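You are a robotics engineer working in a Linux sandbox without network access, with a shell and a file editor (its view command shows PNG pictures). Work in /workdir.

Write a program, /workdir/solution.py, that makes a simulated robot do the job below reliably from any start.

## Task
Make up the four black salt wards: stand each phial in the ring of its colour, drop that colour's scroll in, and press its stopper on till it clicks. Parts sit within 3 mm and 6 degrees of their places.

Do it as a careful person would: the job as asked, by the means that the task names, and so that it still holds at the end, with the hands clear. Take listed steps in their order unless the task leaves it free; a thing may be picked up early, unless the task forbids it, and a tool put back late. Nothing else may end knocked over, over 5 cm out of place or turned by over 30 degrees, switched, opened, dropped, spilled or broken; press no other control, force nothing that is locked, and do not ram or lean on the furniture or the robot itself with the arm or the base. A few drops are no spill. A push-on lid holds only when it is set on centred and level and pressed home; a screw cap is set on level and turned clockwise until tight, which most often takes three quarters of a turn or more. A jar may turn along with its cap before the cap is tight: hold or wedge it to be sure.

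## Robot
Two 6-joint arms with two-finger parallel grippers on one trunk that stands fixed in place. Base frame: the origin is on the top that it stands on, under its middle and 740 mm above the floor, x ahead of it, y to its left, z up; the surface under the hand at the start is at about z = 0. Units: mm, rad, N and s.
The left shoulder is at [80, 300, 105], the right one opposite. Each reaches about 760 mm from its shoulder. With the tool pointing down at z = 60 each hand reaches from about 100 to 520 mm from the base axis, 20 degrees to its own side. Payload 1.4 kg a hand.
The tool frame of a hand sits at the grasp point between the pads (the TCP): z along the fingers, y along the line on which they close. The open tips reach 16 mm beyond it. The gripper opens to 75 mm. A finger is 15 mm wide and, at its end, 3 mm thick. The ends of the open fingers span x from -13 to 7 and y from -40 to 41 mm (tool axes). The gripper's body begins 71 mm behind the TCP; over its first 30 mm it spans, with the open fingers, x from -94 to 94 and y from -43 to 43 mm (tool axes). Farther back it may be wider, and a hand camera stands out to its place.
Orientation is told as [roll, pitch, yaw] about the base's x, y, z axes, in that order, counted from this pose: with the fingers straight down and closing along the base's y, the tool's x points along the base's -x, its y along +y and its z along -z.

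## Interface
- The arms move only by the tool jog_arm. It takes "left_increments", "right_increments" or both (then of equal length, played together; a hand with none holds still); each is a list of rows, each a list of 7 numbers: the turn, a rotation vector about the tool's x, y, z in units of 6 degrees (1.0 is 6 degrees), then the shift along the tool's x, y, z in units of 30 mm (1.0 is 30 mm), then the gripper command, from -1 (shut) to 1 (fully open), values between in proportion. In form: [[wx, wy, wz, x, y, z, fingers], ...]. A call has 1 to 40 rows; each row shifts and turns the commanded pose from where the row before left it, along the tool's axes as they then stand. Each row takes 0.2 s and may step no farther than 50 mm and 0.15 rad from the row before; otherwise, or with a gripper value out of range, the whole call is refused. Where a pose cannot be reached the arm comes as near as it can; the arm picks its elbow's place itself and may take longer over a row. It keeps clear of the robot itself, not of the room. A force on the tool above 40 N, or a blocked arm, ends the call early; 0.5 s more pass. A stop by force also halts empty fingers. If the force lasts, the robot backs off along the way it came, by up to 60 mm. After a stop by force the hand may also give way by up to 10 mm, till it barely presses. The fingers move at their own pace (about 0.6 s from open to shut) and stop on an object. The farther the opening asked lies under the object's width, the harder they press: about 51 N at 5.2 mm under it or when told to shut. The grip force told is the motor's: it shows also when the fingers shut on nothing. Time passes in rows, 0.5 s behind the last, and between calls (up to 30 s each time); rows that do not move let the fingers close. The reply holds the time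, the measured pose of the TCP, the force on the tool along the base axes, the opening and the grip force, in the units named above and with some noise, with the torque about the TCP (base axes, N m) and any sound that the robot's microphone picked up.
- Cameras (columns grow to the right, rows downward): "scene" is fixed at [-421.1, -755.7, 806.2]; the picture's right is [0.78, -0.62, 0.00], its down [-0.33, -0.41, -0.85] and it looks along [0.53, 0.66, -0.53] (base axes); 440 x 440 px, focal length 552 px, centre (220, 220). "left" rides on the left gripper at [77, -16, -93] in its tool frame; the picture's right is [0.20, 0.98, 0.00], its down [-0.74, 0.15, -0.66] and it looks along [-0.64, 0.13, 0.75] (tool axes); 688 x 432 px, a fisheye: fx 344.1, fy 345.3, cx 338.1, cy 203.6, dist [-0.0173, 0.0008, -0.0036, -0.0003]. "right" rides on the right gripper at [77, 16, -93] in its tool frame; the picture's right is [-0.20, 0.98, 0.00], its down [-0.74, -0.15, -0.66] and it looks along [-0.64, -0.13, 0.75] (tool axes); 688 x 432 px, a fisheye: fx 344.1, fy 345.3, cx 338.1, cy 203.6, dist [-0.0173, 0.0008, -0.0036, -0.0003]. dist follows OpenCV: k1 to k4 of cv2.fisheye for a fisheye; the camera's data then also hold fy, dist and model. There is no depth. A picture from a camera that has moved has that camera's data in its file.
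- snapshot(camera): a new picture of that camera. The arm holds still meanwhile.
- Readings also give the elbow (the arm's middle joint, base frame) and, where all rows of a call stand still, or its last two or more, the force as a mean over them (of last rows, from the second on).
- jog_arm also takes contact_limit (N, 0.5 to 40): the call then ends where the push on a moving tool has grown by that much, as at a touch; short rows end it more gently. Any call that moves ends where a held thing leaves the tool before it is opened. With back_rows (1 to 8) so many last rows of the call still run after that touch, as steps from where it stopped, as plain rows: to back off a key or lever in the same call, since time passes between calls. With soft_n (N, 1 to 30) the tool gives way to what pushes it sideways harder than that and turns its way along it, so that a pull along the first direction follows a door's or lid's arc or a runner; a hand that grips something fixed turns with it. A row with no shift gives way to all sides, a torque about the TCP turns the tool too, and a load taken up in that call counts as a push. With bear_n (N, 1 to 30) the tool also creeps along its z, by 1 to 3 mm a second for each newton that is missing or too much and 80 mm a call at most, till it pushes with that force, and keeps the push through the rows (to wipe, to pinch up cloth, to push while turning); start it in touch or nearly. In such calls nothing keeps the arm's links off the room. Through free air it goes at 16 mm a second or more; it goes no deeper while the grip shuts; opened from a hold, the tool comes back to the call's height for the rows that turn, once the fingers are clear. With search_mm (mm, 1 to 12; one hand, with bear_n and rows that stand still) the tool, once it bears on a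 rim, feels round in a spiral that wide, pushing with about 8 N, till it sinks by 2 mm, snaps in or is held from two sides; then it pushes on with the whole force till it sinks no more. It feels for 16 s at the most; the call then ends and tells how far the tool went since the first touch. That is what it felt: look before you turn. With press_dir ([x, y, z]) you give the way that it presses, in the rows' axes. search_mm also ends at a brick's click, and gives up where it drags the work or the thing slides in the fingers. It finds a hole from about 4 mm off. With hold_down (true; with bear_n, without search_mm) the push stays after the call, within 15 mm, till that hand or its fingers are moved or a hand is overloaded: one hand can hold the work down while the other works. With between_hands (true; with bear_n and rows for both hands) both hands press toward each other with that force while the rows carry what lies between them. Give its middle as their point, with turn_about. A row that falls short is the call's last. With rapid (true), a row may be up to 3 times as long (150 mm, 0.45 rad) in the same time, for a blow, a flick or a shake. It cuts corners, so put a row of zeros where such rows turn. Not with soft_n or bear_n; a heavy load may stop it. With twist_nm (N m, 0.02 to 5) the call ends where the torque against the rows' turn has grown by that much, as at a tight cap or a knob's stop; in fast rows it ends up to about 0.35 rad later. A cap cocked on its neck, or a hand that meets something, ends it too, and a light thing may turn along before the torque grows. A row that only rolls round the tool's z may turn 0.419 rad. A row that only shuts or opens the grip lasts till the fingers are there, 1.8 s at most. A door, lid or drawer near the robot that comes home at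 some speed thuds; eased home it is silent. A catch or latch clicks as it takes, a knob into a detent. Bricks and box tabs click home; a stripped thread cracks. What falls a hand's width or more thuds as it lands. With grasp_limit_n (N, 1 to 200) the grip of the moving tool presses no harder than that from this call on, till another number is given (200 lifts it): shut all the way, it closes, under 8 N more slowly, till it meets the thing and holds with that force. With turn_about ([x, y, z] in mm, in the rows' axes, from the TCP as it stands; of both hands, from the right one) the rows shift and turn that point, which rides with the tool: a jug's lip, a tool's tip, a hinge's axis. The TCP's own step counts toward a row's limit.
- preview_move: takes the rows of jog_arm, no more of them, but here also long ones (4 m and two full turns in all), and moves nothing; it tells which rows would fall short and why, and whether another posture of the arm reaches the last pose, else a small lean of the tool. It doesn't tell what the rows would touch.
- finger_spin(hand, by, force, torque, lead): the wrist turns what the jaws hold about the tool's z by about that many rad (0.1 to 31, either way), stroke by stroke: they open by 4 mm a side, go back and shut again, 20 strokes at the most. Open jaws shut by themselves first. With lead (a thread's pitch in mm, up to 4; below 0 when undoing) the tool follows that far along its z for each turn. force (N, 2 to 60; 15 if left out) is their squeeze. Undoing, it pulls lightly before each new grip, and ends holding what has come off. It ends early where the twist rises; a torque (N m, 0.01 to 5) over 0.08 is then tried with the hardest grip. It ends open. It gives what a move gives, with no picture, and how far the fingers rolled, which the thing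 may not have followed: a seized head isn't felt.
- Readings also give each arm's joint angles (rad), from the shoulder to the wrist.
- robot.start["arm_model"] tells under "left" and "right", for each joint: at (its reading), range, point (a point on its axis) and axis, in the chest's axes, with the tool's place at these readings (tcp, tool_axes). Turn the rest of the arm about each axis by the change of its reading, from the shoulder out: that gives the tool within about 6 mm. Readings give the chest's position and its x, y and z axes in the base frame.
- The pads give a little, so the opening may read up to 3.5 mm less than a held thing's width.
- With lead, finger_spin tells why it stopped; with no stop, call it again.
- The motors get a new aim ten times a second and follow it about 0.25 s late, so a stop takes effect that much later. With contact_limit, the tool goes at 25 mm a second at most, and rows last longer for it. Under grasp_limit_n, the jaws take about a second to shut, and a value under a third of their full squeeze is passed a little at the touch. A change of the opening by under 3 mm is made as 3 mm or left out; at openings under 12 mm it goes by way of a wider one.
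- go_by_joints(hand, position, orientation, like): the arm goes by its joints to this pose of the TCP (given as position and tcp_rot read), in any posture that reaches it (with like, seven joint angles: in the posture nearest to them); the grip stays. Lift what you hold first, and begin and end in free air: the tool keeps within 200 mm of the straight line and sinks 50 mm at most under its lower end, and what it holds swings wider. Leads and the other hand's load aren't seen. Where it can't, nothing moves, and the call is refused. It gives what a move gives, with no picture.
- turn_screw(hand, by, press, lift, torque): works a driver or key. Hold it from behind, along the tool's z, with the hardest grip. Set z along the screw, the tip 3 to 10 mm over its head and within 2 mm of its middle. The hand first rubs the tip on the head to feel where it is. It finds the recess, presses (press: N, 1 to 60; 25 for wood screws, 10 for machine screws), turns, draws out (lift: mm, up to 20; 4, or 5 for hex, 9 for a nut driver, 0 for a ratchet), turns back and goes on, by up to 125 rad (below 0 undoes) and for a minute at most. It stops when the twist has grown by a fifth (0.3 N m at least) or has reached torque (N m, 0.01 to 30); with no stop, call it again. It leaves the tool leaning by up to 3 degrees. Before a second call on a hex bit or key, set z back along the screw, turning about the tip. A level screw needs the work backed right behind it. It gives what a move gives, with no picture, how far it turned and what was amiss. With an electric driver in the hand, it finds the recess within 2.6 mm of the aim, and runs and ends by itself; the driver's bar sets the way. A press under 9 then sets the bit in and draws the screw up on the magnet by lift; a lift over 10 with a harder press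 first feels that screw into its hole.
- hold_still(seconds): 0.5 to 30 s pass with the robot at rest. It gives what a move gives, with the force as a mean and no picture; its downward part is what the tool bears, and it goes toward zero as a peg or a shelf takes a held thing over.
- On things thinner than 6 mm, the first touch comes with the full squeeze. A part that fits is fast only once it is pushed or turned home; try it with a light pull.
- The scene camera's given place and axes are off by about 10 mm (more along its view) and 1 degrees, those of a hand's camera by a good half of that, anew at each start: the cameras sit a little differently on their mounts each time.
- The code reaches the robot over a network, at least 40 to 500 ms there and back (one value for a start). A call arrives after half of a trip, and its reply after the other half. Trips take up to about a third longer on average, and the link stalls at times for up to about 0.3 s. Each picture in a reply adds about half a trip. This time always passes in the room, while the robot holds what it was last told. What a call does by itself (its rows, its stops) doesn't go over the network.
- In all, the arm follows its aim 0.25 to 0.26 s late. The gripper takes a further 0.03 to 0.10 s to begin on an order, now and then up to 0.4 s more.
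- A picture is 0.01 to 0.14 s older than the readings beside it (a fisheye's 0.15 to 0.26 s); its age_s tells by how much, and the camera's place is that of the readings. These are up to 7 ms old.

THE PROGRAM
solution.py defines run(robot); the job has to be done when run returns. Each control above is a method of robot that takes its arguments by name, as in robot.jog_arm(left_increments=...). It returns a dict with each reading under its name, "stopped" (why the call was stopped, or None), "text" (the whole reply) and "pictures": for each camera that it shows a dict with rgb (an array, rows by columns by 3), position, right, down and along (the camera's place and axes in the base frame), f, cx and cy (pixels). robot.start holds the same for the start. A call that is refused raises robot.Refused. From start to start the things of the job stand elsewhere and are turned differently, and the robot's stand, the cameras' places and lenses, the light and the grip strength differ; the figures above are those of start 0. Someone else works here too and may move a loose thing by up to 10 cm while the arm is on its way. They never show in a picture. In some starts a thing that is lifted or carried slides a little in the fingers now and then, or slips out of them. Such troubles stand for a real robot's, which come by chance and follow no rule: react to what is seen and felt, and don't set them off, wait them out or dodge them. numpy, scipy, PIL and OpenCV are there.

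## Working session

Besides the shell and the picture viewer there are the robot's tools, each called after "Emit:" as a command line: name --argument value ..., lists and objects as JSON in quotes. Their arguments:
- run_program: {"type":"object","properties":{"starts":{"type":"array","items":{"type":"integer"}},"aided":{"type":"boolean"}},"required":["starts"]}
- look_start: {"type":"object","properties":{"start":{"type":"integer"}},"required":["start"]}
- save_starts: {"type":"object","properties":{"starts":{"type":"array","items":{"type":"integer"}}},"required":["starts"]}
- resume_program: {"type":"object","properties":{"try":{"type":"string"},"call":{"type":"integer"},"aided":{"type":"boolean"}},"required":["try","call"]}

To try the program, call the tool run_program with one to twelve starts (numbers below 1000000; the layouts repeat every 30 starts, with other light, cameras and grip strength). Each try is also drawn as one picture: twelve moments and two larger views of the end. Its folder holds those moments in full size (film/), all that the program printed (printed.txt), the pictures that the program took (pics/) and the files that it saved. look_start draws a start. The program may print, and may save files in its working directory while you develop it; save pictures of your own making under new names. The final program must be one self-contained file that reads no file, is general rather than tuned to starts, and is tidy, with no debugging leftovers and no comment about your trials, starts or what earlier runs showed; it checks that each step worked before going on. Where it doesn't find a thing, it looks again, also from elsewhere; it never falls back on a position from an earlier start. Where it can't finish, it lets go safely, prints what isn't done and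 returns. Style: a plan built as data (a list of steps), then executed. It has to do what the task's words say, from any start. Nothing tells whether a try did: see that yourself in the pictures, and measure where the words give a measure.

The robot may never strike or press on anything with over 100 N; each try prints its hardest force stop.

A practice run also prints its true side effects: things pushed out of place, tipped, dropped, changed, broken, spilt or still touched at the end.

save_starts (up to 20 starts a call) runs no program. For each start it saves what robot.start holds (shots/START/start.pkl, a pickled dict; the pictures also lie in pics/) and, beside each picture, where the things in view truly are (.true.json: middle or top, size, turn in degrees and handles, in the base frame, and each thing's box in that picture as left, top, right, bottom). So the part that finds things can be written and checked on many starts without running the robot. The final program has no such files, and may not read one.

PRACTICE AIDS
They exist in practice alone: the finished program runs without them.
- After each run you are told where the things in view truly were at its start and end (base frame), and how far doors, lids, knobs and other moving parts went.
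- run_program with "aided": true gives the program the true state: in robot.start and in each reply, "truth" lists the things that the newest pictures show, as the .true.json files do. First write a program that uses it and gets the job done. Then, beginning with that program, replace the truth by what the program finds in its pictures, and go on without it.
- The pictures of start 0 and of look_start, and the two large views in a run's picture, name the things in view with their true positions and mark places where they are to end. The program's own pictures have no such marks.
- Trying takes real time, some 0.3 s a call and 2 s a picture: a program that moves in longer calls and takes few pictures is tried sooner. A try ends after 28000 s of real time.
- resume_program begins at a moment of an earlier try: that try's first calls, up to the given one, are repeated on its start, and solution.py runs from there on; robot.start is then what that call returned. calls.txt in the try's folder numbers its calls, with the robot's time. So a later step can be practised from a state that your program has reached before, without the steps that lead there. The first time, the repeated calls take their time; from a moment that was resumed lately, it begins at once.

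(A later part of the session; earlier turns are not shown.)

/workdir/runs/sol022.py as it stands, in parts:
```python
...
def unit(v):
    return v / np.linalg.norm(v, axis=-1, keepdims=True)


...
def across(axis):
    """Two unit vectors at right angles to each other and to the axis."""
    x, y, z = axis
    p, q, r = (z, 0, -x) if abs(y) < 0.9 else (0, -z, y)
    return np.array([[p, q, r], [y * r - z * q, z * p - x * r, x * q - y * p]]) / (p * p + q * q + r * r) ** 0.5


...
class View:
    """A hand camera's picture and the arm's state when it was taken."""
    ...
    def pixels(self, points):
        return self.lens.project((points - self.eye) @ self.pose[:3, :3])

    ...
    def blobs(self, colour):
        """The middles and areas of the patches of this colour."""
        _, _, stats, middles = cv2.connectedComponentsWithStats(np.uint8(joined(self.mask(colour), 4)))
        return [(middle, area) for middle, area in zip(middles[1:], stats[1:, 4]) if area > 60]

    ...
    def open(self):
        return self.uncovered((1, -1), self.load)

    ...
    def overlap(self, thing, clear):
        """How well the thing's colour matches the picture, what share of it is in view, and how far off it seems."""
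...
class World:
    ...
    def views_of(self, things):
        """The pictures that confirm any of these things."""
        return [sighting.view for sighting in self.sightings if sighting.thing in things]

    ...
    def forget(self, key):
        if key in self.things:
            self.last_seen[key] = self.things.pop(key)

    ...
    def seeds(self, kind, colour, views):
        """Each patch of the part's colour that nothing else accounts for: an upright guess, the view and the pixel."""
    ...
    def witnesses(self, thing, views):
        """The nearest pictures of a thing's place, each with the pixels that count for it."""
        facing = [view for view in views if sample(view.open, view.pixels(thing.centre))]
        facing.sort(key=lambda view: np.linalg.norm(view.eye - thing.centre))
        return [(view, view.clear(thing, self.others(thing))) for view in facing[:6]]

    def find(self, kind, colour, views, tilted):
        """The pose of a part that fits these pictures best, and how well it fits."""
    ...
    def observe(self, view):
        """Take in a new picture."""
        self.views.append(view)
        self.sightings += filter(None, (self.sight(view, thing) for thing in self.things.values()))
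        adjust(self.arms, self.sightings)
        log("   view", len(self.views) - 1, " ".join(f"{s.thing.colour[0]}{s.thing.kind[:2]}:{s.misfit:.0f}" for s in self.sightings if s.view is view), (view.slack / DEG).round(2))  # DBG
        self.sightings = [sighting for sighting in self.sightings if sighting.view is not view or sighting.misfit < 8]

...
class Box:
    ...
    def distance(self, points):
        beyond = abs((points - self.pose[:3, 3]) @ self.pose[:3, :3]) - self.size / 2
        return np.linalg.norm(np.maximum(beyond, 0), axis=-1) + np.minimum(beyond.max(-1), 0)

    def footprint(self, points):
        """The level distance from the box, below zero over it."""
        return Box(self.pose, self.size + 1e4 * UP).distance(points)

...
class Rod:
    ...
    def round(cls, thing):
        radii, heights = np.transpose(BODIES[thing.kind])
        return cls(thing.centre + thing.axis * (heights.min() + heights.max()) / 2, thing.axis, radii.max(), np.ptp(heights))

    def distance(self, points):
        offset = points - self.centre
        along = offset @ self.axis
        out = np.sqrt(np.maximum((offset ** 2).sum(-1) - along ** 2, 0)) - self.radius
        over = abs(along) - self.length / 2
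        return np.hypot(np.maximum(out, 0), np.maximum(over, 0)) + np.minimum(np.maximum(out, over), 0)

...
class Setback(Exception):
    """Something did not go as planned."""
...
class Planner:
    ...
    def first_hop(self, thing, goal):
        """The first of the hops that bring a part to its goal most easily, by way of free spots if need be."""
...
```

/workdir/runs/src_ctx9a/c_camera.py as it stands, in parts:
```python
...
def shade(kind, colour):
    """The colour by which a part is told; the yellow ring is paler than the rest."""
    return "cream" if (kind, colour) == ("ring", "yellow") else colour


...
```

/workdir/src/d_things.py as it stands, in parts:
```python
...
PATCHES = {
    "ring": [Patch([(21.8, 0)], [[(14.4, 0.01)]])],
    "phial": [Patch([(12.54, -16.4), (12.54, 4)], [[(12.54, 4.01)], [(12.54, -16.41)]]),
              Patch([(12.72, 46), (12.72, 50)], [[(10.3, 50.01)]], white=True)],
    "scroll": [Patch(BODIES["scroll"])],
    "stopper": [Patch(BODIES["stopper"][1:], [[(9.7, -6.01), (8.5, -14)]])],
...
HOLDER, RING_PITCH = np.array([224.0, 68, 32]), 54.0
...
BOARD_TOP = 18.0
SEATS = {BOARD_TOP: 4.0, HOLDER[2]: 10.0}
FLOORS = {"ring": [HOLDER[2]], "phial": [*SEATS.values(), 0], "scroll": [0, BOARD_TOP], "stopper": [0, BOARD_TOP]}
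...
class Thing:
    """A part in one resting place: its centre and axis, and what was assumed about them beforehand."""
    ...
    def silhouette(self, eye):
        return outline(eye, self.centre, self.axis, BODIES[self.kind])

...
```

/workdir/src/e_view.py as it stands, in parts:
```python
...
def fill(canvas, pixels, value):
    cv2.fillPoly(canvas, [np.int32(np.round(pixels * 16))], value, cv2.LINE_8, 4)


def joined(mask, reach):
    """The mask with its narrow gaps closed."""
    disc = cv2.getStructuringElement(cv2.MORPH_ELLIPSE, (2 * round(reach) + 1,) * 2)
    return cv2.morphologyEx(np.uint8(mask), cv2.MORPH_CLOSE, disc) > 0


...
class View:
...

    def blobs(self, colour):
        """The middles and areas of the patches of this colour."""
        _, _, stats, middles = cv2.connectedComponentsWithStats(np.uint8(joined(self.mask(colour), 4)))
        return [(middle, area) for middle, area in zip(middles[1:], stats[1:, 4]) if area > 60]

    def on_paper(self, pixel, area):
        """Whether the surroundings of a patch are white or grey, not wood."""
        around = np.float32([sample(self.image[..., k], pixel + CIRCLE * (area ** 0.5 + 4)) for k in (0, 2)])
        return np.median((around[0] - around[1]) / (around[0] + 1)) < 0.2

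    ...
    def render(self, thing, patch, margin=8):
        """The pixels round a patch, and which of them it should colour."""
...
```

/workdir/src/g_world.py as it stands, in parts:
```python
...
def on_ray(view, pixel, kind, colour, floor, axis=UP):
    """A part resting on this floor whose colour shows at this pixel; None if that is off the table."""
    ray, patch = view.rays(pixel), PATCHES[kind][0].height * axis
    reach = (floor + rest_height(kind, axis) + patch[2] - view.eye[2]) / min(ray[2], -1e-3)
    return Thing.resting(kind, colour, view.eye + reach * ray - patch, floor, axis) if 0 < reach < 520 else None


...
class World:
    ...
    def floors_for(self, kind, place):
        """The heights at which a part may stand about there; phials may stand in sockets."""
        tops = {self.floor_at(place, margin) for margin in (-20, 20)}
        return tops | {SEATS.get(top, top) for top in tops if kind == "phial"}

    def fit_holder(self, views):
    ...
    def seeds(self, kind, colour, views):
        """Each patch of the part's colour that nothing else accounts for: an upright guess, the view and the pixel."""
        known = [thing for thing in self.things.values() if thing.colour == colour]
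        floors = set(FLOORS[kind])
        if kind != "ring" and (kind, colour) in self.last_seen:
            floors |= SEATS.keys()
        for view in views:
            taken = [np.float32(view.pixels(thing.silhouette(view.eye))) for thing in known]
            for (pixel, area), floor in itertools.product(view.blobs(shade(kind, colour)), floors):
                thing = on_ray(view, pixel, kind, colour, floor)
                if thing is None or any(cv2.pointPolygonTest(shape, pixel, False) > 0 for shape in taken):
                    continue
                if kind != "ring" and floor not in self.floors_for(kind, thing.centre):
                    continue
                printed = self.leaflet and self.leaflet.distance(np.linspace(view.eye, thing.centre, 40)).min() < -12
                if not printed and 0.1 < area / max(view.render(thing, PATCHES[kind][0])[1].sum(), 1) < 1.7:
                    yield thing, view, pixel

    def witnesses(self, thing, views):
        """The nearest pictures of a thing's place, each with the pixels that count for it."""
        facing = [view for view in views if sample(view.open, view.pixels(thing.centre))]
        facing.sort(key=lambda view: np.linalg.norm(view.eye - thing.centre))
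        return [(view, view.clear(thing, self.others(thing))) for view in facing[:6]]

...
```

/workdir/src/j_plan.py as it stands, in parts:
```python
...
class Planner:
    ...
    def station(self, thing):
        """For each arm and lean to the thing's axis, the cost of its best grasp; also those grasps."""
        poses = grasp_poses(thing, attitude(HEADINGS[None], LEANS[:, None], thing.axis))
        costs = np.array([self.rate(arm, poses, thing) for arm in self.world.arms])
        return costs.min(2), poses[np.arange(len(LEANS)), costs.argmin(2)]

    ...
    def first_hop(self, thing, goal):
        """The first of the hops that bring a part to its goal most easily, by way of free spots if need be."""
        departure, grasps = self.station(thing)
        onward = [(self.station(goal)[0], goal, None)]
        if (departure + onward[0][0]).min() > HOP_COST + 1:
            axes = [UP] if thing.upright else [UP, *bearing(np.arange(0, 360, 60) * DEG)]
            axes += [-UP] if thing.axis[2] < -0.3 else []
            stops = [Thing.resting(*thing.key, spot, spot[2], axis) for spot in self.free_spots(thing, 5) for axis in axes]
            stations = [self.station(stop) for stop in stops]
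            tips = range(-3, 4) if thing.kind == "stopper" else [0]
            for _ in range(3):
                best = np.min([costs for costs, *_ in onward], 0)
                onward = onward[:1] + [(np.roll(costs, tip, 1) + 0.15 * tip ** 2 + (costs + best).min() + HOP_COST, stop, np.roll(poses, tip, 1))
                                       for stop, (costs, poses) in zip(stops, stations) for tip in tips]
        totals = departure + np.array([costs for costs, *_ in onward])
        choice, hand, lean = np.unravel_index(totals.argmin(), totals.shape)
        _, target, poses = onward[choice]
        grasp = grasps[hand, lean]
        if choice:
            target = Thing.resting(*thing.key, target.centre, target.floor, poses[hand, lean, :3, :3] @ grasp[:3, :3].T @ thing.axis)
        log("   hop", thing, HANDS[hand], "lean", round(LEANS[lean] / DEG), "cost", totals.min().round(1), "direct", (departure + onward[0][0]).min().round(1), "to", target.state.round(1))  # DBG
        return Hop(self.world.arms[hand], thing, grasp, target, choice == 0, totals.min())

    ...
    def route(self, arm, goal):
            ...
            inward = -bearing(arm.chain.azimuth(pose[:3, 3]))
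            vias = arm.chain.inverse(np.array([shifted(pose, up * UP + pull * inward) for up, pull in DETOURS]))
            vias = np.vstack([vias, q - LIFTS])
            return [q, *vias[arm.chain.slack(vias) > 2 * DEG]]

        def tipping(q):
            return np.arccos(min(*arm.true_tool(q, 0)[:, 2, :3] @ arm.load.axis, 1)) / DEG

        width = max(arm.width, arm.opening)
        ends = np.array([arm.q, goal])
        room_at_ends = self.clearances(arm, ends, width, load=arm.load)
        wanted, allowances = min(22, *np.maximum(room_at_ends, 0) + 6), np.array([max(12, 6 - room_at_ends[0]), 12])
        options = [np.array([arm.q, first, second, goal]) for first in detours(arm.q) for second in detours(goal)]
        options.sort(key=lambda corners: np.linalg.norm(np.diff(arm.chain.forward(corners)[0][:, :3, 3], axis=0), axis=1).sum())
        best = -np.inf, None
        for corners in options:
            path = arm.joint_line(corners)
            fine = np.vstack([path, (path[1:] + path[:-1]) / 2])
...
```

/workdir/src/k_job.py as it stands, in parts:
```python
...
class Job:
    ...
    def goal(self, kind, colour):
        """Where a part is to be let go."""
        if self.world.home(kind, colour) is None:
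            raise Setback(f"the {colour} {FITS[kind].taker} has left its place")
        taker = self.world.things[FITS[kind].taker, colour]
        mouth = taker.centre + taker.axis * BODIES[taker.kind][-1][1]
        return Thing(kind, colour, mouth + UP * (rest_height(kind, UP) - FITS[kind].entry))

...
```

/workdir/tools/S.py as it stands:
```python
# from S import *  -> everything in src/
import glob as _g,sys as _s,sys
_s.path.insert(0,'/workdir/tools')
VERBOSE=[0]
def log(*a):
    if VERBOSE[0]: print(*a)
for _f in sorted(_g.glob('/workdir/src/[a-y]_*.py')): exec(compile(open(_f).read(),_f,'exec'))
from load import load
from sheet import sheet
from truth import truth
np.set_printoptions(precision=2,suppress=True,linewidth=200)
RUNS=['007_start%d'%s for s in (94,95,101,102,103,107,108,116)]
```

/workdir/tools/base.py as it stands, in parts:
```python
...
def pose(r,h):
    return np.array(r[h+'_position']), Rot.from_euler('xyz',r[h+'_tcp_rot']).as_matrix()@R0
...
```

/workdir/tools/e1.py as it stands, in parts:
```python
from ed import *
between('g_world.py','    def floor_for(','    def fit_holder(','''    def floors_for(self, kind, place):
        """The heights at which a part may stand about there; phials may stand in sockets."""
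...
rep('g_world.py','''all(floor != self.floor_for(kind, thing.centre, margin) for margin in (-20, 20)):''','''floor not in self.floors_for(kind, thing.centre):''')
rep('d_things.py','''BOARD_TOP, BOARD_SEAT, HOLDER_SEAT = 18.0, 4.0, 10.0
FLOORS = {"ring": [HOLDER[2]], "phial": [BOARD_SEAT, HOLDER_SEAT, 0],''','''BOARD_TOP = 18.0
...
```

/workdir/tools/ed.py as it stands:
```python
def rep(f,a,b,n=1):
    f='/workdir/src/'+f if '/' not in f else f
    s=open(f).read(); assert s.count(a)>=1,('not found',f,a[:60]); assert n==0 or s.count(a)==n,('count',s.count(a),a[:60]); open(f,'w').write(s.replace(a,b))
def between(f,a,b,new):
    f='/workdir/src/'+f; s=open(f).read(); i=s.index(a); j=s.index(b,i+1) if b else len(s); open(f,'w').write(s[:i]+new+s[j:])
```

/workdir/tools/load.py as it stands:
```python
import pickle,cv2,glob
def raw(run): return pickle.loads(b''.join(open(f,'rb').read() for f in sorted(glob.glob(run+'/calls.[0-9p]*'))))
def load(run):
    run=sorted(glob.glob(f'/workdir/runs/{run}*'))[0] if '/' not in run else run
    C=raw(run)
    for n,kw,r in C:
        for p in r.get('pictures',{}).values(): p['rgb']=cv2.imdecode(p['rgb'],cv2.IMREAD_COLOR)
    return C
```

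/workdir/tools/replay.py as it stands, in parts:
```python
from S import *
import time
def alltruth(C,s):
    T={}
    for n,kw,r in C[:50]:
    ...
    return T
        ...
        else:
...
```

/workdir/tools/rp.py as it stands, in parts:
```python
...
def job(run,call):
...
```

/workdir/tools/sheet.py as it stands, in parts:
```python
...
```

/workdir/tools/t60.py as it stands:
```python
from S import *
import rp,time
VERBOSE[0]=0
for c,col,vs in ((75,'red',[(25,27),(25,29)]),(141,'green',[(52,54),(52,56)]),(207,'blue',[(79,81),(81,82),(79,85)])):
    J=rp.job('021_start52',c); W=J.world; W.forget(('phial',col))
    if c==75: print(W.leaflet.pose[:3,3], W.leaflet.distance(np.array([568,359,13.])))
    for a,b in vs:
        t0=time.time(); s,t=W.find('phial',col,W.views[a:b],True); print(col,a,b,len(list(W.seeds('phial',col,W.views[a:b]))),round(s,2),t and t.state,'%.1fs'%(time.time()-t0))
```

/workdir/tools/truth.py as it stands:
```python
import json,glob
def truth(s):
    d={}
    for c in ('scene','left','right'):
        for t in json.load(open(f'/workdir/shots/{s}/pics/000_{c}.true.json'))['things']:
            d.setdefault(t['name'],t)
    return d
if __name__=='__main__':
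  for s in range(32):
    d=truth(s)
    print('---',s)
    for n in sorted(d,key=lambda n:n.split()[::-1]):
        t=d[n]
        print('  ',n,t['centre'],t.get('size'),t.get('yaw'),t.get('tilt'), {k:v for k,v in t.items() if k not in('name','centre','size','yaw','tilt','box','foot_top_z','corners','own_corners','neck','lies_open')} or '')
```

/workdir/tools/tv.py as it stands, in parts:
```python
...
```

View /workdir/v/a.png

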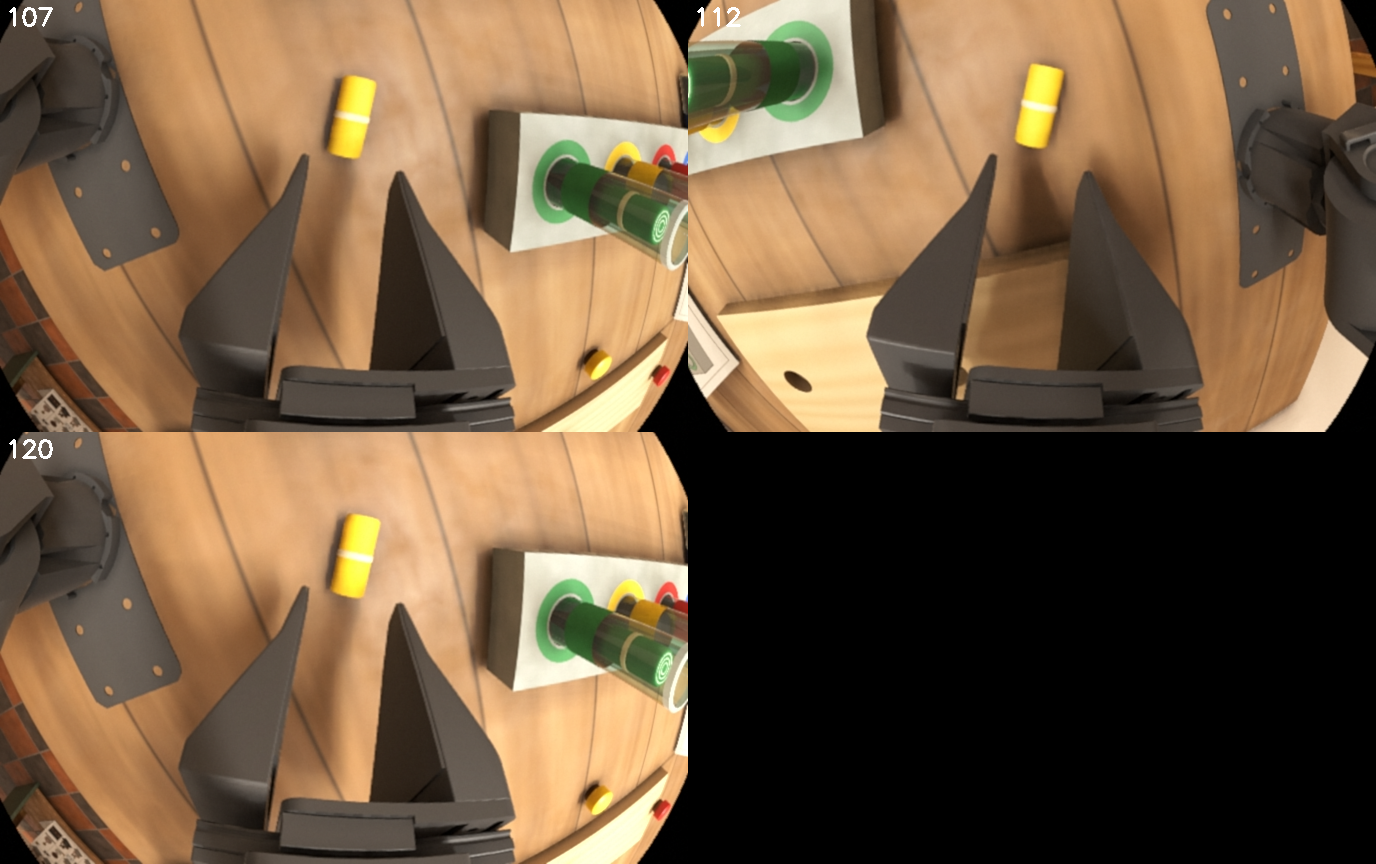

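```bash
cd /workdir/tools && export OMP_NUM_THREADS=1 && (python3 rp.py 022_start74 371 384 & python3 - <<'E'
from S import *
for run,vs in (('022_start68',None),):
    L=open(f'/workdir/runs/{run}/log.txt').read().splitlines()
    print('\n'.join(l[:150] for l in L[390:412] if 'route' not in l))
L=open(f'/workdir/runs/022_start60/log.txt').read().splitlines()
print('\n'.join(l[:150] for l in L[408:468] if 'route' not in l))
E
wait)
```

```text
DROPPED ('stopper', 'yellow') [439.05 106.66 181.7    0.01   0.2    0.98]
   TEXT ['heard: thud']
  SETBACK test drop
press yellow 347
   view 88 rri:1 gri:1 yri:1 rph:2 gph:3 bph:1 rsc:23 rst:1 gst:2 [ 0.01 -0.    0.    0.03  0.01  0.06]
  locate ('stopper', 'yellow') [439.03 105.78 182.45]
   view 89 yph:3 rsc:1 rst:2 gst:2 bst:3 [ 0.01  0.02 -0.    0.    0.01 -0.03]
  locate ('stopper', 'yellow') [439.03 105.78 182.45]
   votes yellow stopper 0.0 0.78 0
   view 90 rri:1 gri:1 bri:1 yri:1 rph:1 gph:1 bph:2 yph:1 rst:1 gst:2 bst:2 [ 0.03 -0.02 -0.01  0.04  0.04  0.04]
  locate ('stopper', 'yellow') [439.03 105.78 182.45]
   votes yellow stopper 0.0 0.78 0
   votes yellow stopper 0.0 0.35 0
   view 91 rri:1 gri:1 bri:1 yri:1 rph:2 gph:2 bph:2 yph:6 rsc:9 gsc:1 bsc:9 ysc:3 rst:1 gst:2 bst:2 [ 0.05  0.01 -0.01 -0.07 -0.04 -0.05]
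  locate ('stopper', 'yellow') [439.03 105.78 182.45]
   votes yellow stopper 0.0 0.78 0
   votes yellow stopper 0.0 0.35 0
   view 92 bri:2 rph:1 gph:2 bph:1 yph:1 rsc:2 gsc:1 bsc:2 ysc:1 rst:2 [-0.03 -0.01 -0.01 -0.01 -0.   -0.07]
   in place [ 0.01  0.13  0.05  0.01  0.02 -0.  ]
press green 361
   hop green stopper right lean 75 cost 10.0 direct 10.0 to [258.7 147.1 115.9   0.    0.    1. ]
   view 93 gst:69 [ 0.02  0.03  0.03  0.04 -0.01  0.  ]
   found green stopper 0.76 [ 534.33 -169.43   14.49    0.89    0.      0.45]
   grasp shift [11.7 -0.7 -0.2] at [ 534.2 -169.3   24.3] [ 535.74 -169.43   14.26    0.91    0.03    0.45]
  SETBACK the green stopper has shifted
press green 364
   hop green stopper right lean 70 cost 10.5 direct 10.5 to [258.7 147.1 115.9   0.    0.    1. ]
   view 94 gst:2 [ 0.08  0.03  0.03  0.05 -0.04  0.  ]
   found green stopper 0.81 [ 536.74 -170.5    14.49    0.89    0.      0.45]
   grasp shift [ 1.3 -0.9 -0.2] at [ 536.5 -172.1   24.1] [ 537.53 -170.21   14.13    0.83    0.01    0.46]
   at grasp [-1.   1.8 -3.5]
   gripped 26.2 50.8 [-1.5  2.3 -2.3]
   slid? (6, 0, 0) 0.87 1.02 [ 2.9  -0.74  4.   -0.02 -0.02  0.07]
   view 95  [0. 0. 0. 0. 0. 0.]
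DROPPED ('stopper', 'green') [411.12  75.6  152.95   0.27   0.13   0.95]
   TEXT ['heard: thud']
  SETBACK test drop
   view 96 gri:1 yri:1 rph:1 gph:1 yph:1 rsc:9 rst:2 [ 0.01  0.02  0.01 -0.03 -0.01 -0.02]
   view 97 rri:1 gri:1 bri:1 yri:1 rph:2 gph:1 bph:6 yph:2 rsc:12 rst:1 [-0.01 -0.03  0.    0.02  0.   -0.03]
   view 98 gri:1 yst:2 yri:2 rph:2 gph:3 yph:1 rsc:6 ysc:9 rst:1 [-0.01 -0.    0.02 -0.01 -0.06 -0.07]
   votes red scroll 0.78 0.78 0.57
   votes red scroll 0.67 0.71 0.58
   votes green scroll 0.31 0.71 0.1
   votes green scroll 0.51 0.94 0.21
   votes green scroll 0.54 0.77 0.15
   votes blue scroll 0.59 0.38 0.32
   votes blue scroll 0.56 0.96 0.38
   votes yellow scroll 0.77 0.87 0.48
   votes yellow scroll 0.68 0.73 0.58
   votes yellow scroll 0.79 0.87 0.56
press green 385
   view 99 yst:3 yph:2 rsc:4 rst:2 [ 0.01  0.02  0.   -0.07 -0.02  0.05]
  locate ('stopper', 'green') [411.33  76.61 154.45]
   view 100 rri:1 bri:1 yst:1 yri:1 rph:3 gph:2 bph:2 yph:2 rsc:18 bsc:11 rst:3 [ 0.02  0.   -0.    0.04  0.01 -0.04]
  locate ('stopper', 'green') [411.33  76.61 154.45]
   found green stopper 0.84 [403.9   68.29  14.     0.     0.     1.  ]
   hop green stopper left lean 15 cost 1.9 direct 1.9 to [258.7 147.1 115.9   0.    0.    1. ]
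   view 101 rri:2 bri:4 yst:2 yri:1 rph:2 bph:3 yph:2 ysc:2 rst:8 gst:4 [-0.08 -0.01  0.04  0.1  -0.04  0.05]
   grasp shift [-0.4  0.1  0.3] at [404.2  71.   24.8] [402.86  68.74  14.65   0.01   0.     1.  ]
   at grasp [ 0.3 -0.7  1.4]
   gripped 26.0 50.9 [ 0.2 -1.1  1.9]
   slid? (0, 0, 0) 0.16 0 [0. 0. 0. 0. 0. 0.]
   slid? (0, 0, 0) 0.16 0 [0. 0. 0. 0. 0. 0.]
  SETBACK the green stopper does not show in the hand
press green 399
   load (0, 0, 0) 0.69 0.85 [-0.1 -0.1  0. ] 1.4
```

```bash
cd /workdir/tools && cat > t62.py <<'E'
from S import *
import rp,time
C=load('022_start74')
for c in (371,384):
    J=rp.job('022_start74',c); W=J.world; a=J.arms[0]
    v=View(C[c+1][2]['pictures']['left'],a); W.observe(v); t=W.things['scroll','yellow']; print(t.state)
    vs=W.views_of([t]); print([W.views.index(x) for x in vs])
    W.sightings=[s for s in W.sightings if s.thing is not t]; W.forget(t.key)
    print([(s[0].centre,W.views.index(s[1])) for s in W.seeds('scroll','yellow',vs)], v.blobs(shade('scroll','yellow')))
    print(W.find('scroll','yellow',vs,True))
    for x,clear in W.witnesses(t,vs): print(W.views.index(x),x.overlap(t,clear))
    p=np.int32(v.pixels(t.centre+8*t.axis)); print(v.image[p[1],p[0]-20:p[0]+21:4].tolist())
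E
python3 t62.py; sed -n 1,103p ../src/c_camera.py | sed -n 30,103p; python3 tv.py 022_start60 "green stopper" 101 102 103 104
```

```text
[200.71 230.33   7.88   0.52   0.85   0.  ]
[107]
[] [(array([351.39, 116.55]), np.int32(2754)), (array([634.61, 165.52]), np.int32(1244)), (array([597.11, 363.75]), np.int32(598))]
(0, None)
107 (np.float64(0.9645489645489645), np.float64(1.0), array([-0.13, -0.03,  0.  ]))
[[73, 57, 46], [162, 113, 30], [228, 174, 38], [255, 214, 49], [253, 236, 65], [255, 250, 83], [255, 255, 98], [255, 255, 103], [255, 255, 97], [255, 239, 89], [195, 158, 125]]
[200.87 230.02   8.16   0.52   0.85   0.  ]
[112]
[(array([-43.4 , 255.55,  18.05]), 112)] [(array([675.81,  64.19]), np.int32(399)), (array([350.64, 105.75]), np.int32(2881)), (array([ 26.68, 127.83]), np.int32(832))]
(0, None)
112 (np.float64(0.9557133198106829), np.float64(1.0), array([-0.03,  0.07,  0.  ]))
[[168, 132, 102], [216, 174, 75], [255, 230, 61], [255, 249, 83], [255, 255, 95], [254, 254, 93], [254, 251, 87], [255, 241, 72], [255, 224, 54], [231, 180, 45], [112, 79, 47]]
        return np.minimum(a - 0.7 * b - 0.3, 3 * (b + 0.12))
    if colour == "green":
        return np.minimum(-a - 0.15, b)
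    if colour == "blue":
        return np.minimum(-b - 0.8 * a - 0.2, 2 * (-b - 0.05))
    if colour == "yellow":
        return np.minimum(b - 0.5 * a - 0.52 + bleached, 3 * (0.65 - a)) - 3 * np.maximum(-a - 0.08, 0)
    if colour == "cream":
        return b - 1.8 * np.maximum(a, 0) - 0.24 + 0.85 * bleached - 3 * np.maximum(-a - 0.08, 0)
    if colour == "glare":
        return np.minimum(level[..., 1] - 5.3, 0.15 - a)
    if colour == "white":
        return level[..., 2] - 4.8
    return 4.6 - level.max(-1)


def shade(kind, colour):
    """The colour by which a part is told; the yellow ring is paler than the rest."""
    return "cream" if (kind, colour) == ("ring", "yellow") else colour


def normals(outline, inside):
    """Unit normals of short pieces of outline (n, 2 ends, 2), pointing away from the inside."""
    normal = unit((outline[:, 1] - outline[:, 0])[:, ::-1] * [1, -1] + 1e-9)
    return normal * np.sign(((outline[:, 0] - inside) * normal).sum(1))[:, None]


def edges(image, pixels, normal, colour, span):
    """Where the colour ends along each normal, within the span, or with no colour where anything changes.

    Also tells which edges are there.
    """
    steps = np.arange(-span - 3, span + 3.01, 0.5)
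    places = np.float32(pixels[:, None] + steps[:, None] * normal[:, None])
    profile = np.float32(cv2.remap(image, places[..., 0], places[..., 1], cv2.INTER_LINEAR))
    score = paint(profile, colour) if colour else profile / (profile.mean((1, 2), keepdims=True) + 12)
    if colour in COLOURS:
        score = np.maximum(score, np.minimum((42 - profile.max(-1)) / 40, 0.1) - 0.1 * np.maximum(profile.max(-1) - 42, 0))
    inner, outer = (score[:, 2:-10] + score[:, 4:-8]) / 2, (score[:, 8:-4] + score[:, 10:-2]) / 2
    if colour:
        contrast = np.clip(inner, -0.5, 0.35) - np.clip(outer, -0.15, 0.8) + 0.2 * (inner - outer)
    else:
        contrast = 0.3 * np.linalg.norm(inner - outer, axis=-1) ** 0.5
    contrast *= np.exp(-0.3 * (steps[6:-6] / span) ** 2)
    rows, best = np.arange(len(pixels)), contrast.argmax(1)
    piece = profile[rows[:, None], best[:, None] + np.arange(13)]
    beyond = piece[:, 10:12].mean(1)
    step = piece[:, 1:3].mean(1) - beyond
    share = ((piece - beyond[:, None]) * step[:, None]).sum(2) / ((step ** 2).sum(1) + 1e-6)[:, None]
    offset = steps[best + 6] + (np.clip(share[:, 2:11], 0, 1).sum(1) - 4.5) / 2
    found = (contrast[rows, best] > 0.15) & (not colour or inner[rows, best] > -0.1)
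    found &= (places.min((1, 2)) > 1) & (places.max(1) < np.array(image.shape[1::-1]) - 2).all(1)
    return pixels + offset[:, None] * normal, found


class Lens:
    """A fisheye lens."""

    def __init__(self, picture):
        self.focal = np.array([picture["f"], picture["fy"]])
        self.centre = np.array([picture["cx"], picture["cy"]])
        self.stretch = np.r_[picture["dist"][::-1], 1]

    def project(self, points):
        radius = np.hypot(points[..., 0], points[..., 1]) + 1e-9
        angle = np.minimum(np.arctan2(radius, points[..., 2]), 1.5)
        return self.centre + self.focal * points[..., :2] * (angle * np.polyval(self.stretch, angle ** 2) / radius)[..., None]

    def rays(self, pixels):
        flat = (pixels - self.centre) / self.focal
        angle = radius = np.linalg.norm(flat, axis=-1, keepdims=True) + 1e-9
        for _ in range(5):
            angle = radius / np.polyval(self.stretch, angle ** 2)
        return np.concatenate([flat * np.sin(angle) / radius, np.cos(angle)], -1)
101 390 [([402.0, 67.0, 12.0], -14.0, 0)]
102 397 [([400.0, 68.0, 35.0], -14.0, 0)]
103 400 [([246.0, 153.0, 186.0], 70.0, 0)]
104 402 [([257.0, 145.0, 134.0], 70.0, 0)]
```

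View /workdir/v/a.png

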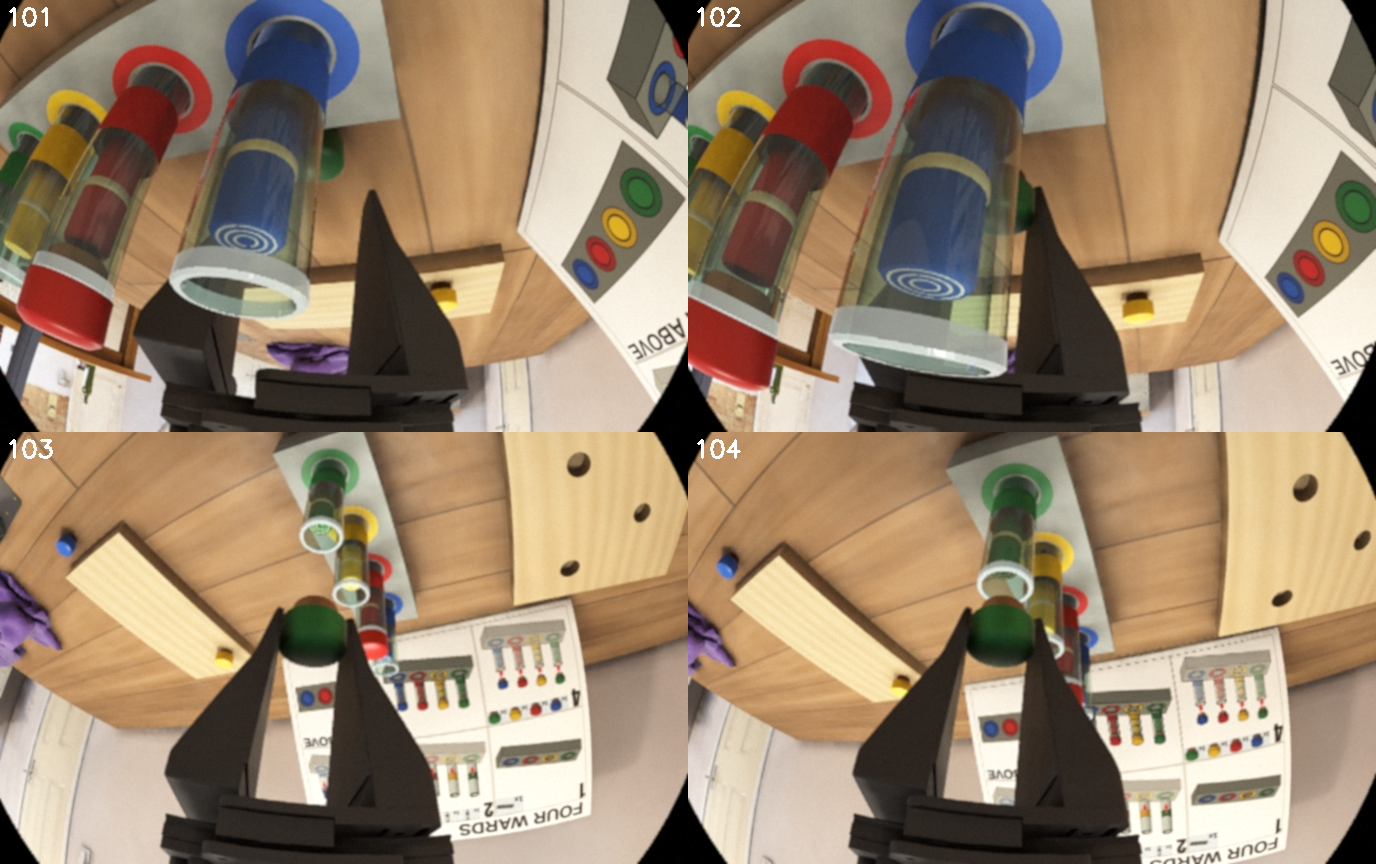

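```bash
cd /workdir/tools && export OMP_NUM_THREADS=1 && grep -n "^drop green\|^stand yellow\|^press blue" ../runs/022_start82/log.txt | head -12; cat t12.py; (python3 rp.py 022_start68 362 & python3 rp.py 022_start82 $(( $(grep "^drop green" ../runs/022_start82/log.txt | sed -n 2p | awk '{print $3}') + 15 )) $(( $(grep "^press blue" ../runs/022_start82/log.txt | sed -n 2p | awk '{print $3}') + 8 )); wait); ls ../v/rp_*
```

```text
176:stand yellow 166
188:stand yellow 180
207:stand yellow 193
320:stand yellow 281
395:drop green 347
408:drop green 362
797:press blue 536
810:press blue 551
835:press blue 561
851:press blue 567
917:drop green 609
1127:press blue 659
from replay import *
import pickle
def compare(W,T):
    P=[];Q=[];N=[]
    for (k,c),th in W.things.items():
        t=T.get(str(th))
        if t: P.append(th.centre-th.axis*{'stopper':2.5,'scroll':0}.get(k,0)); Q.append(t['centre']); N.append(th)
    R=[th.centre for (k,c),th in W.things.items() if k=='ring']
    if len(R)==4: P.append(np.mean(R,0)-16*UP); Q.append(T['soapstone holder']['centre']); N.append('holder')
    P=np.array(P);Q=np.array(Q)
    f=lambda x:((P-[350,0,0])@turn(UP*x[2]/400).T+[350+x[0],x[1],0]-Q)
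    x=least_squares(lambda x:f(x).ravel(),np.zeros(3),loss='cauchy').x
    return x,dict(zip(map(str,N),f(x)))
if __name__=='__main__':
  for run in sys.argv[1:] or RUNS:
    W,T,C=replay(run,10**9 if run[:3]=='007' else 50); t=t0=t1=time.time(); W.take_stock(); S=W.sightings; keys=set(itertools.product(BODIES,COLOURS))
    x,E=compare(W,T)
    print(run,'%.1fs'%(time.time()-t1),len(S),'misfit',np.percentile([s.misfit for s in S],[50,90,100]),'gauge',x)
    if len(W.boxes)<3 or not W.leaflet: print('   BOXES',list(W.boxes),bool(W.leaflet))
    for k in sorted(keys):
        th=W.things.get(k); t=T.get(f'{k[1]} {k[0]}',{})
        if th is None: print('  MISSING',k,t); continue
        e=E.get(str(th),np.zeros(3)); tilt=np.degrees(np.arccos(th.axis[2]))
        th.score=getattr(th,"score",0)
        if th.score<.7 or abs(e).max()>(2.5 if k[0]!="phial" else 6) or abs(tilt-t.get('tilt',0))>6: print('  ',th,round(th.score,2),e.round(1),'n',sum(s.thing is th for s in S),'tilt %.0f'%tilt,t.get('tilt'))
../v/rp_021_start52_141.pkl
../v/rp_021_start52_207.pkl
../v/rp_021_start52_75.pkl
../v/rp_022_start68_362.pkl
../v/rp_022_start74_371.pkl
../v/rp_022_start74_384.pkl
../v/rp_022_start82_377.pkl
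../v/rp_022_start82_559.pkl
```

```bash
cd /workdir/tools && export OMP_NUM_THREADS=1 && python3 - <<'E'
from ed import *
between('e_view.py','    def blobs(self','    def on_paper','''    def blobs(self, colour, known=()):
        """The middles and areas of the patches of this colour that lie beside the known things."""
        covered = np.zeros(self.image.shape[:2], np.uint8)
        for thing in known:
            if unit(thing.centre - self.eye) @ self.pose[:3, 2] > 0.3:
                fill(covered, self.pixels(thing.silhouette(self.eye)), 1)
        mask = joined(self.mask(colour), 4) & (cv2.dilate(covered, np.ones((5, 5), np.uint8)) == 0)
        _, _, stats, middles = cv2.connectedComponentsWithStats(np.uint8(mask))
        return [(middle, area) for middle, area in zip(middles[1:], stats[1:, 4]) if area > 60]

''')
between('g_world.py','''        for view in views:
            taken =''','    def witnesses','''        for view in views:
            for (pixel, area), floor in itertools.product(view.blobs(shade(kind, colour), known), floors):
                thing = on_ray(view, pixel, kind, colour, floor)
                if thing is None or (kind != "ring" and floor not in self.floors_for(kind, thing.centre)):
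                    continue
                printed = self.leaflet and self.leaflet.distance(np.linspace(view.eye, thing.centre, 40)).min() < -12
                broadside = Thing(kind, colour, thing.centre, across(unit(thing.centre - view.eye))[0])
                areas = [view.render(guess, PATCHES[kind][0])[1].sum() for guess in (thing, broadside)]
                if not printed and 0.1 * areas[0] < area < 1.7 * max(areas):
                    yield thing, view, pixel

''')
rep('g_world.py','''        return tops | {SEATS.get(top, top) for top in tops if kind == "phial"}
''','''        return tops | {seat for name, seat in SEATS.items()
                       if kind == "phial" and (name not in self.boxes or self.boxes[name].footprint(place) < 20)}
''')
rep('g_world.py','floors |= SEATS.keys()','floors |= {BOARD_TOP, HOLDER[2]}')
rep('d_things.py','SEATS = {BOARD_TOP: 4.0, HOLDER[2]: 10.0}','SEATS = {"phial board": 4.0, "holder": 10.0}')
E
grep -n SEATS ../src/*.py; cat > t63.py <<'E'
from S import *
import rp,time
for run,c,key in (('022_start68',362,('stopper','yellow')),('022_start82',377,('scroll','green')),('022_start82',559,('stopper','blue'))):
    J=rp.job(run,c); W=J.world; W.forget(key)
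    for a,b in ((-5,-3),(-5,-2),(-5,None)):
        vs=W.views[a:b]; t0=time.time(); s,t=W.find(*key,vs,True); print(key,len(W.views)+a,b,len(list(W.seeds(*key,vs))),round(s,2),t and t.state,'%.1fs'%(time.time()-t0))
    print(J.planner.first_hop(t,J.goal(*key)).cost)
E
python3 t63.py; python3 t62.py | grep Thing; python3 t60.py
```

```text
../src/d_things.py:43:SEATS = {"phial board": 4.0, "holder": 10.0}
../src/d_things.py:44:FLOORS = {"ring": [HOLDER[2]], "phial": [*SEATS.values(), 0], "scroll": [0, BOARD_TOP], "stopper": [0, BOARD_TOP]}
../src/g_world.py:117:        return tops | {seat for name, seat in SEATS.items()
('stopper', 'yellow') 90 -3 4 0.76 [408.52 125.1   41.     0.     0.    -1.  ] 1.8s
('stopper', 'yellow') 90 -2 4 0.76 [408.52 125.1   41.     0.     0.    -1.  ] 1.4s
('stopper', 'yellow') 90 None 4 0.76 [408.52 125.1   41.     0.     0.    -1.  ] 1.9s
29.820959115999095
('scroll', 'green') 102 -3 0 0 None 0.1s
('scroll', 'green') 102 -2 0 0 None 0.0s
('scroll', 'green') 102 None 0 0 None 0.1s
(np.float64(0.8679404103932404), <S.Thing object at 0x7f7a939db250>)
(np.float64(0.862498371049226), <S.Thing object at 0x7f7a928bbc50>)
[607.01 133.17 125.66] 11.476759420256883
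red 25 27 2 0.75 [568.69 360.66  12.6    0.98  -0.17   0.  ] 1.4s
red 25 29 2 0.75 [568.69 360.66  12.6    0.98  -0.17   0.  ] 1.4s
green 52 54 2 0.69 [506.22  35.71  32.55   0.91   0.     0.42] 1.4s
green 52 56 2 0.69 [506.22  35.71  32.55   0.91   0.     0.42] 1.4s
blue 79 81 2 0.79 [522.1  185.14  12.6   -0.17   0.98   0.  ] 0.6s
blue 81 82 1 0.71 [521.31 184.51  12.6   -0.17   0.98   0.  ] 0.6s
blue 79 85 6 0.77 [520.3  184.97  12.6   -0.17   0.98   0.  ] 2.4sTraceback (most recent call last):
  File "/workdir/tools/t63.py", line 7, in <module>
    print(J.planner.first_hop(t,J.goal(*key)).cost)
          ~~~~~~~~~~~~~~~~~~~^^^^^^^^^^^^^^^^
  File "/workdir/src/j_plan.py", line 151, in first_hop
    departure, grasps = self.station(thing)
                        ~~~~~~~~~~~~^^^^^^^
  File "/workdir/src/j_plan.py", line 131, in station
    poses = grasp_poses(thing, attitude(HEADINGS[None], LEANS[:, None], thing.axis))
                                                                        ^^^^^^^^^^
AttributeError: 'NoneType' object has no attribute 'axis'
```

```bash
cd /workdir/tools && python3 tv.py 022_start68 "yellow stopper" 90 91 && cp ../v/a.png ../v/b.png && python3 tv.py 022_start82 "green scroll" 102 103 104 105 && python3 -c "
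import cv2,numpy as np,os
a=np.vstack([cv2.imread('../v/b.png'),cv2.imread('../v/a.png')]); os.remove('../v/a.png'); cv2.imwrite('../v/a.png',a)"
```

```text
90 352 [([404.0, 122.0, 44.0], -27.0, 180)]
91 355 [([404.0, 122.0, 44.0], -27.0, 180)]
102 367 [([341.0, 28.0, 113.0], 62.0, 61)]
103 370 [([341.0, 28.0, 113.0], 62.0, 61)]
104 373 [([341.0, 28.0, 113.0], 62.0, 61)]
105 375 [([341.0, 28.0, 113.0], 62.0, 61)]
```

View /workdir/v/a.png

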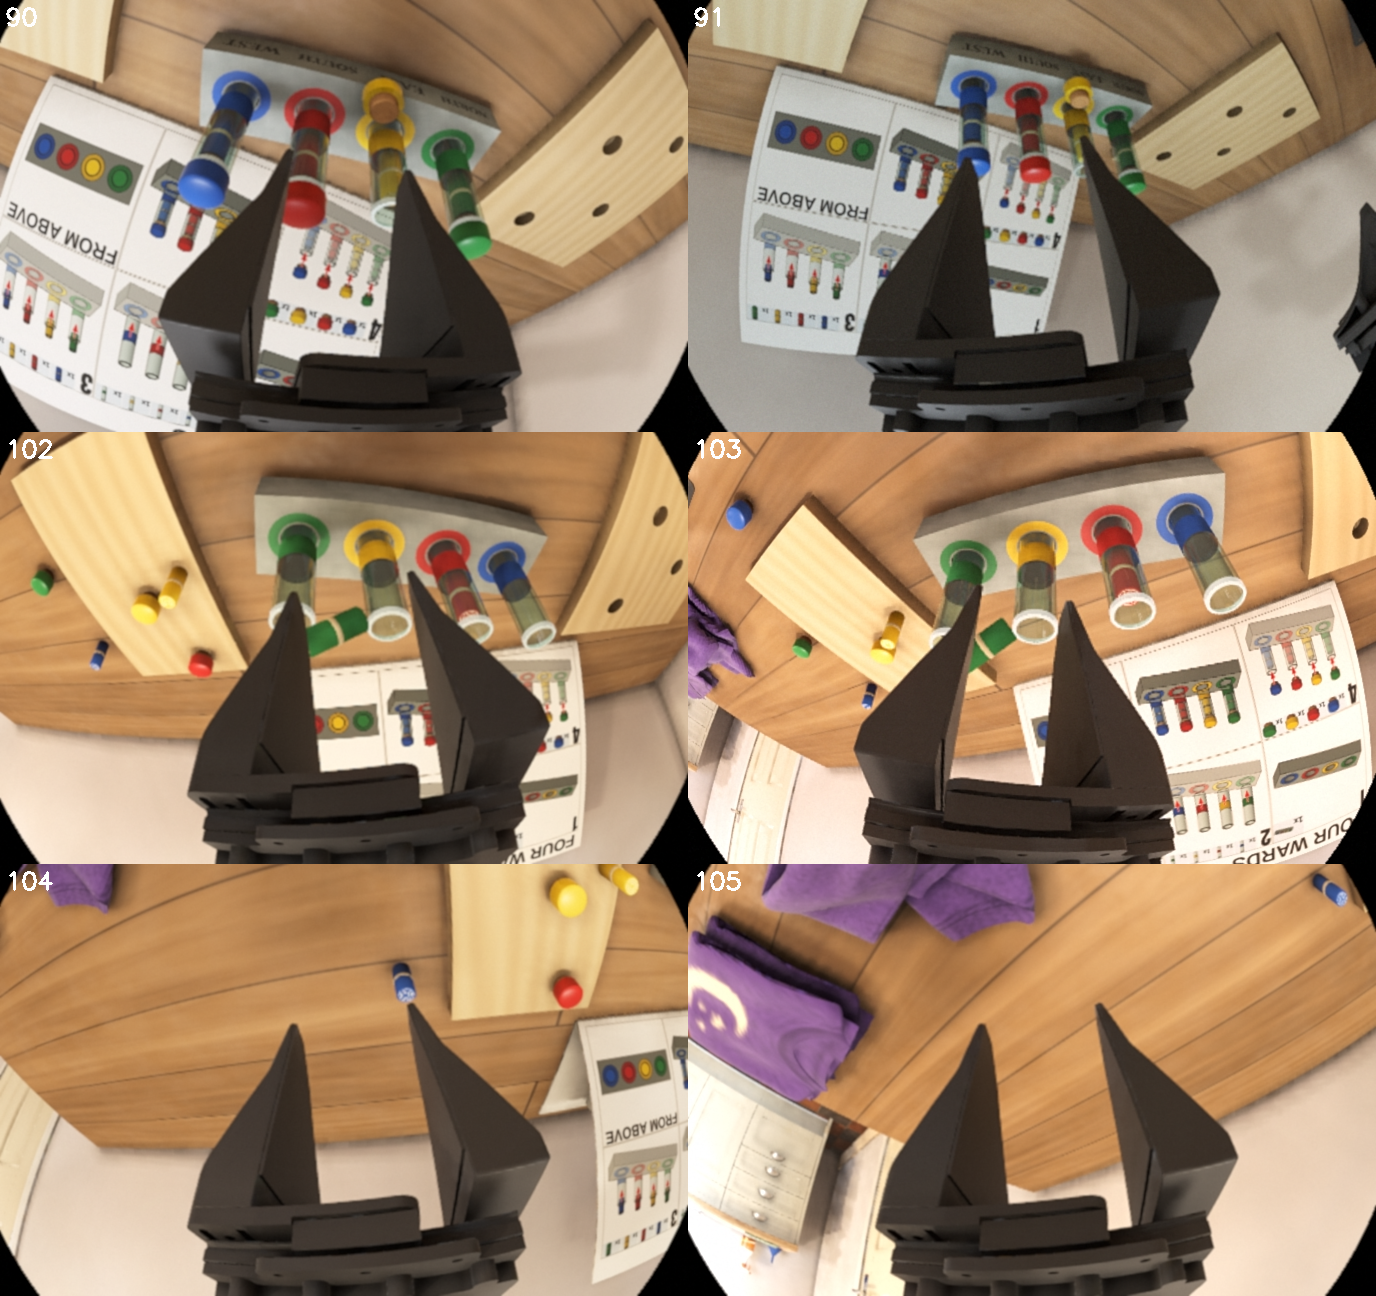

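```bash
cd /workdir/tools && export OMP_NUM_THREADS=1 && python3 - <<'E'
from ed import *
rep('j_plan.py','''        width = max(arm.width, arm.opening)
''','''        if not np.isfinite(goal).all():
            raise Setback(f"a pose is beyond the {arm.hand} arm's reach")
        width = max(arm.width, arm.opening)
''')
rep('j_plan.py','''        onward = [(self.station(goal)[0], goal, None)]
''','''        onward = [(self.station(goal)[0] * (2.5 if thing.kind == "phial" else 1), goal, None)]
''')
E
grep -n "def slack" -A6 ../src/b_geom.py; grep -n "def inverse" -A32 ../src/b_geom.py; ls ../runs | grep start | tr '\n' ' '
(python3 t12.py 007_start94 007_start95 007_start101 007_start102 020_start19 020_start2 020_start21 020_start22 022_start60 > ../v/o1.txt & python3 t12.py 007_start103 007_start107 007_start108 007_start116 020_start24 020_start28 020_start29 020_start40 022_start74 > ../v/o2.txt; wait); cat ../v/o1.txt ../v/o2.txt | cut -c1-170
```

```text
127:    def slack(self, q):
128-        """How far the joints are from their nearest stop (rad); below zero where there is no solution."""
129-        return np.nan_to_num(np.minimum(q - self.limits[:, 0], self.limits[:, 1] - q).min(-1), nan=-1)
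130-
131-    def gravity(self, q):
132-        """Rough torques (N m) that the arm's own weight puts on its joints."""
133-        tool, points, axes = self.forward(q)
104:    def inverse(self, poses):
105-        """Joint angles (elbow up) for an array of tool poses; NaN beyond the reach."""
106-        motion = poses @ np.linalg.inv(self.tcp)
107-        normal = self.axes[1]
108-        outward = np.cross(normal, UP)
109-        wrist = motion[:, :3, :3] @ self.wrist + motion[:, :3, 3] - self.base
110-        waist = angle_about(self.axes[0], outward, wrist)
111-        rest = turn(-waist[:, None] * self.axes[0]) @ motion[:, :3, :3]
112-        cross_axis = np.cross(normal, rest @ self.axes[5]) * np.sign(np.cross(normal, self.axes[5]) @ self.axes[4])
113-        pitch = angle_about(normal, self.axes[4], cross_axis)
114-        rest = turn(-pitch[:, None] * normal) @ rest
115-        side = angle_about(self.axes[4], self.axes[5], rest @ self.axes[5])
116-        rest = turn(-side[:, None] * self.axes[4]) @ rest
117-        roll = angle_about(self.axes[5], self.axes[4], rest @ self.axes[4])
118-        shoulder, elbow, tip, hub = (np.vstack([self.points[1:4], self.wrist]) - self.base) @ (outward + 1j * UP)
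119-        upper, fore = elbow - shoulder, tip - elbow
120-        span = np.hypot(wrist[:, 0], wrist[:, 1]) + 1j * wrist[:, 2] + (tip - hub) * np.exp(-1j * pitch) - shoulder
121-        cosine = (abs(upper) ** 2 + abs(span) ** 2 - abs(fore) ** 2) / (2 * abs(upper) * abs(span))
122-        with np.errstate(invalid="ignore"):
123-            raised = abs(upper) * unit(span[:, None])[:, 0] * np.exp(1j * np.arccos(cosine))
124-            first, second = np.angle(upper / raised), np.angle(fore / (span - raised))
125-        return wrap(self.home + np.column_stack([waist, first, second - first, pitch - second, side, roll]))
126-
127-    def slack(self, q):
128-        """How far the joints are from their nearest stop (rad); below zero where there is no solution."""
129-        return np.nan_to_num(np.minimum(q - self.limits[:, 0], self.limits[:, 1] - q).min(-1), nan=-1)
130-
131-    def gravity(self, q):
132-        """Rough torques (N m) that the arm's own weight puts on its joints."""
133-        tool, points, axes = self.forward(q)
134-        ends = np.concatenate([points[..., 1:, :], tool[..., None, :3, 3]], -2)
135-        centres = (points + ends) / 2
136-        centres[..., 5, :] = tool[..., :3, :3] @ [-40, 0, -90] + tool[..., :3, 3]
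004_start0 005_start0 006_start0 007_start101 007_start102 007_start103 007_start107 007_start108 007_start116 007_start94 007_start95 008_start0 009_start2 009_start20 009_start3 010_start2 010_start3 011_start2 011_start20 011_start3 012_start2 012_start20 012_start3 013_start20 014_start13 014_start20 014_start3 014_start4 015_start1 015_start12 015_start17 015_start18 015_start5 015_start8 016_start12 016_start17 016_start18 016_start5 017_start0 017_start10 017_start11 017_start14 017_start15 017_start6 017_start7 017_start9 018_start0 019_start11 019_start16 019_start23 019_start25 019_start26 019_start27 019_start29 019_start6 020_start19 020_start2 020_start21 020_start22 020_start24 020_start28 020_start29 020_start40 021_start33 021_start38 021_start51 021_start52 022_start60 022_start63 022_start68 022_start74 022_start81 022_start82 
Still running in the background as job /tmp/bash_jobs.1000/5cd5328a3142 (pid 5336).
```

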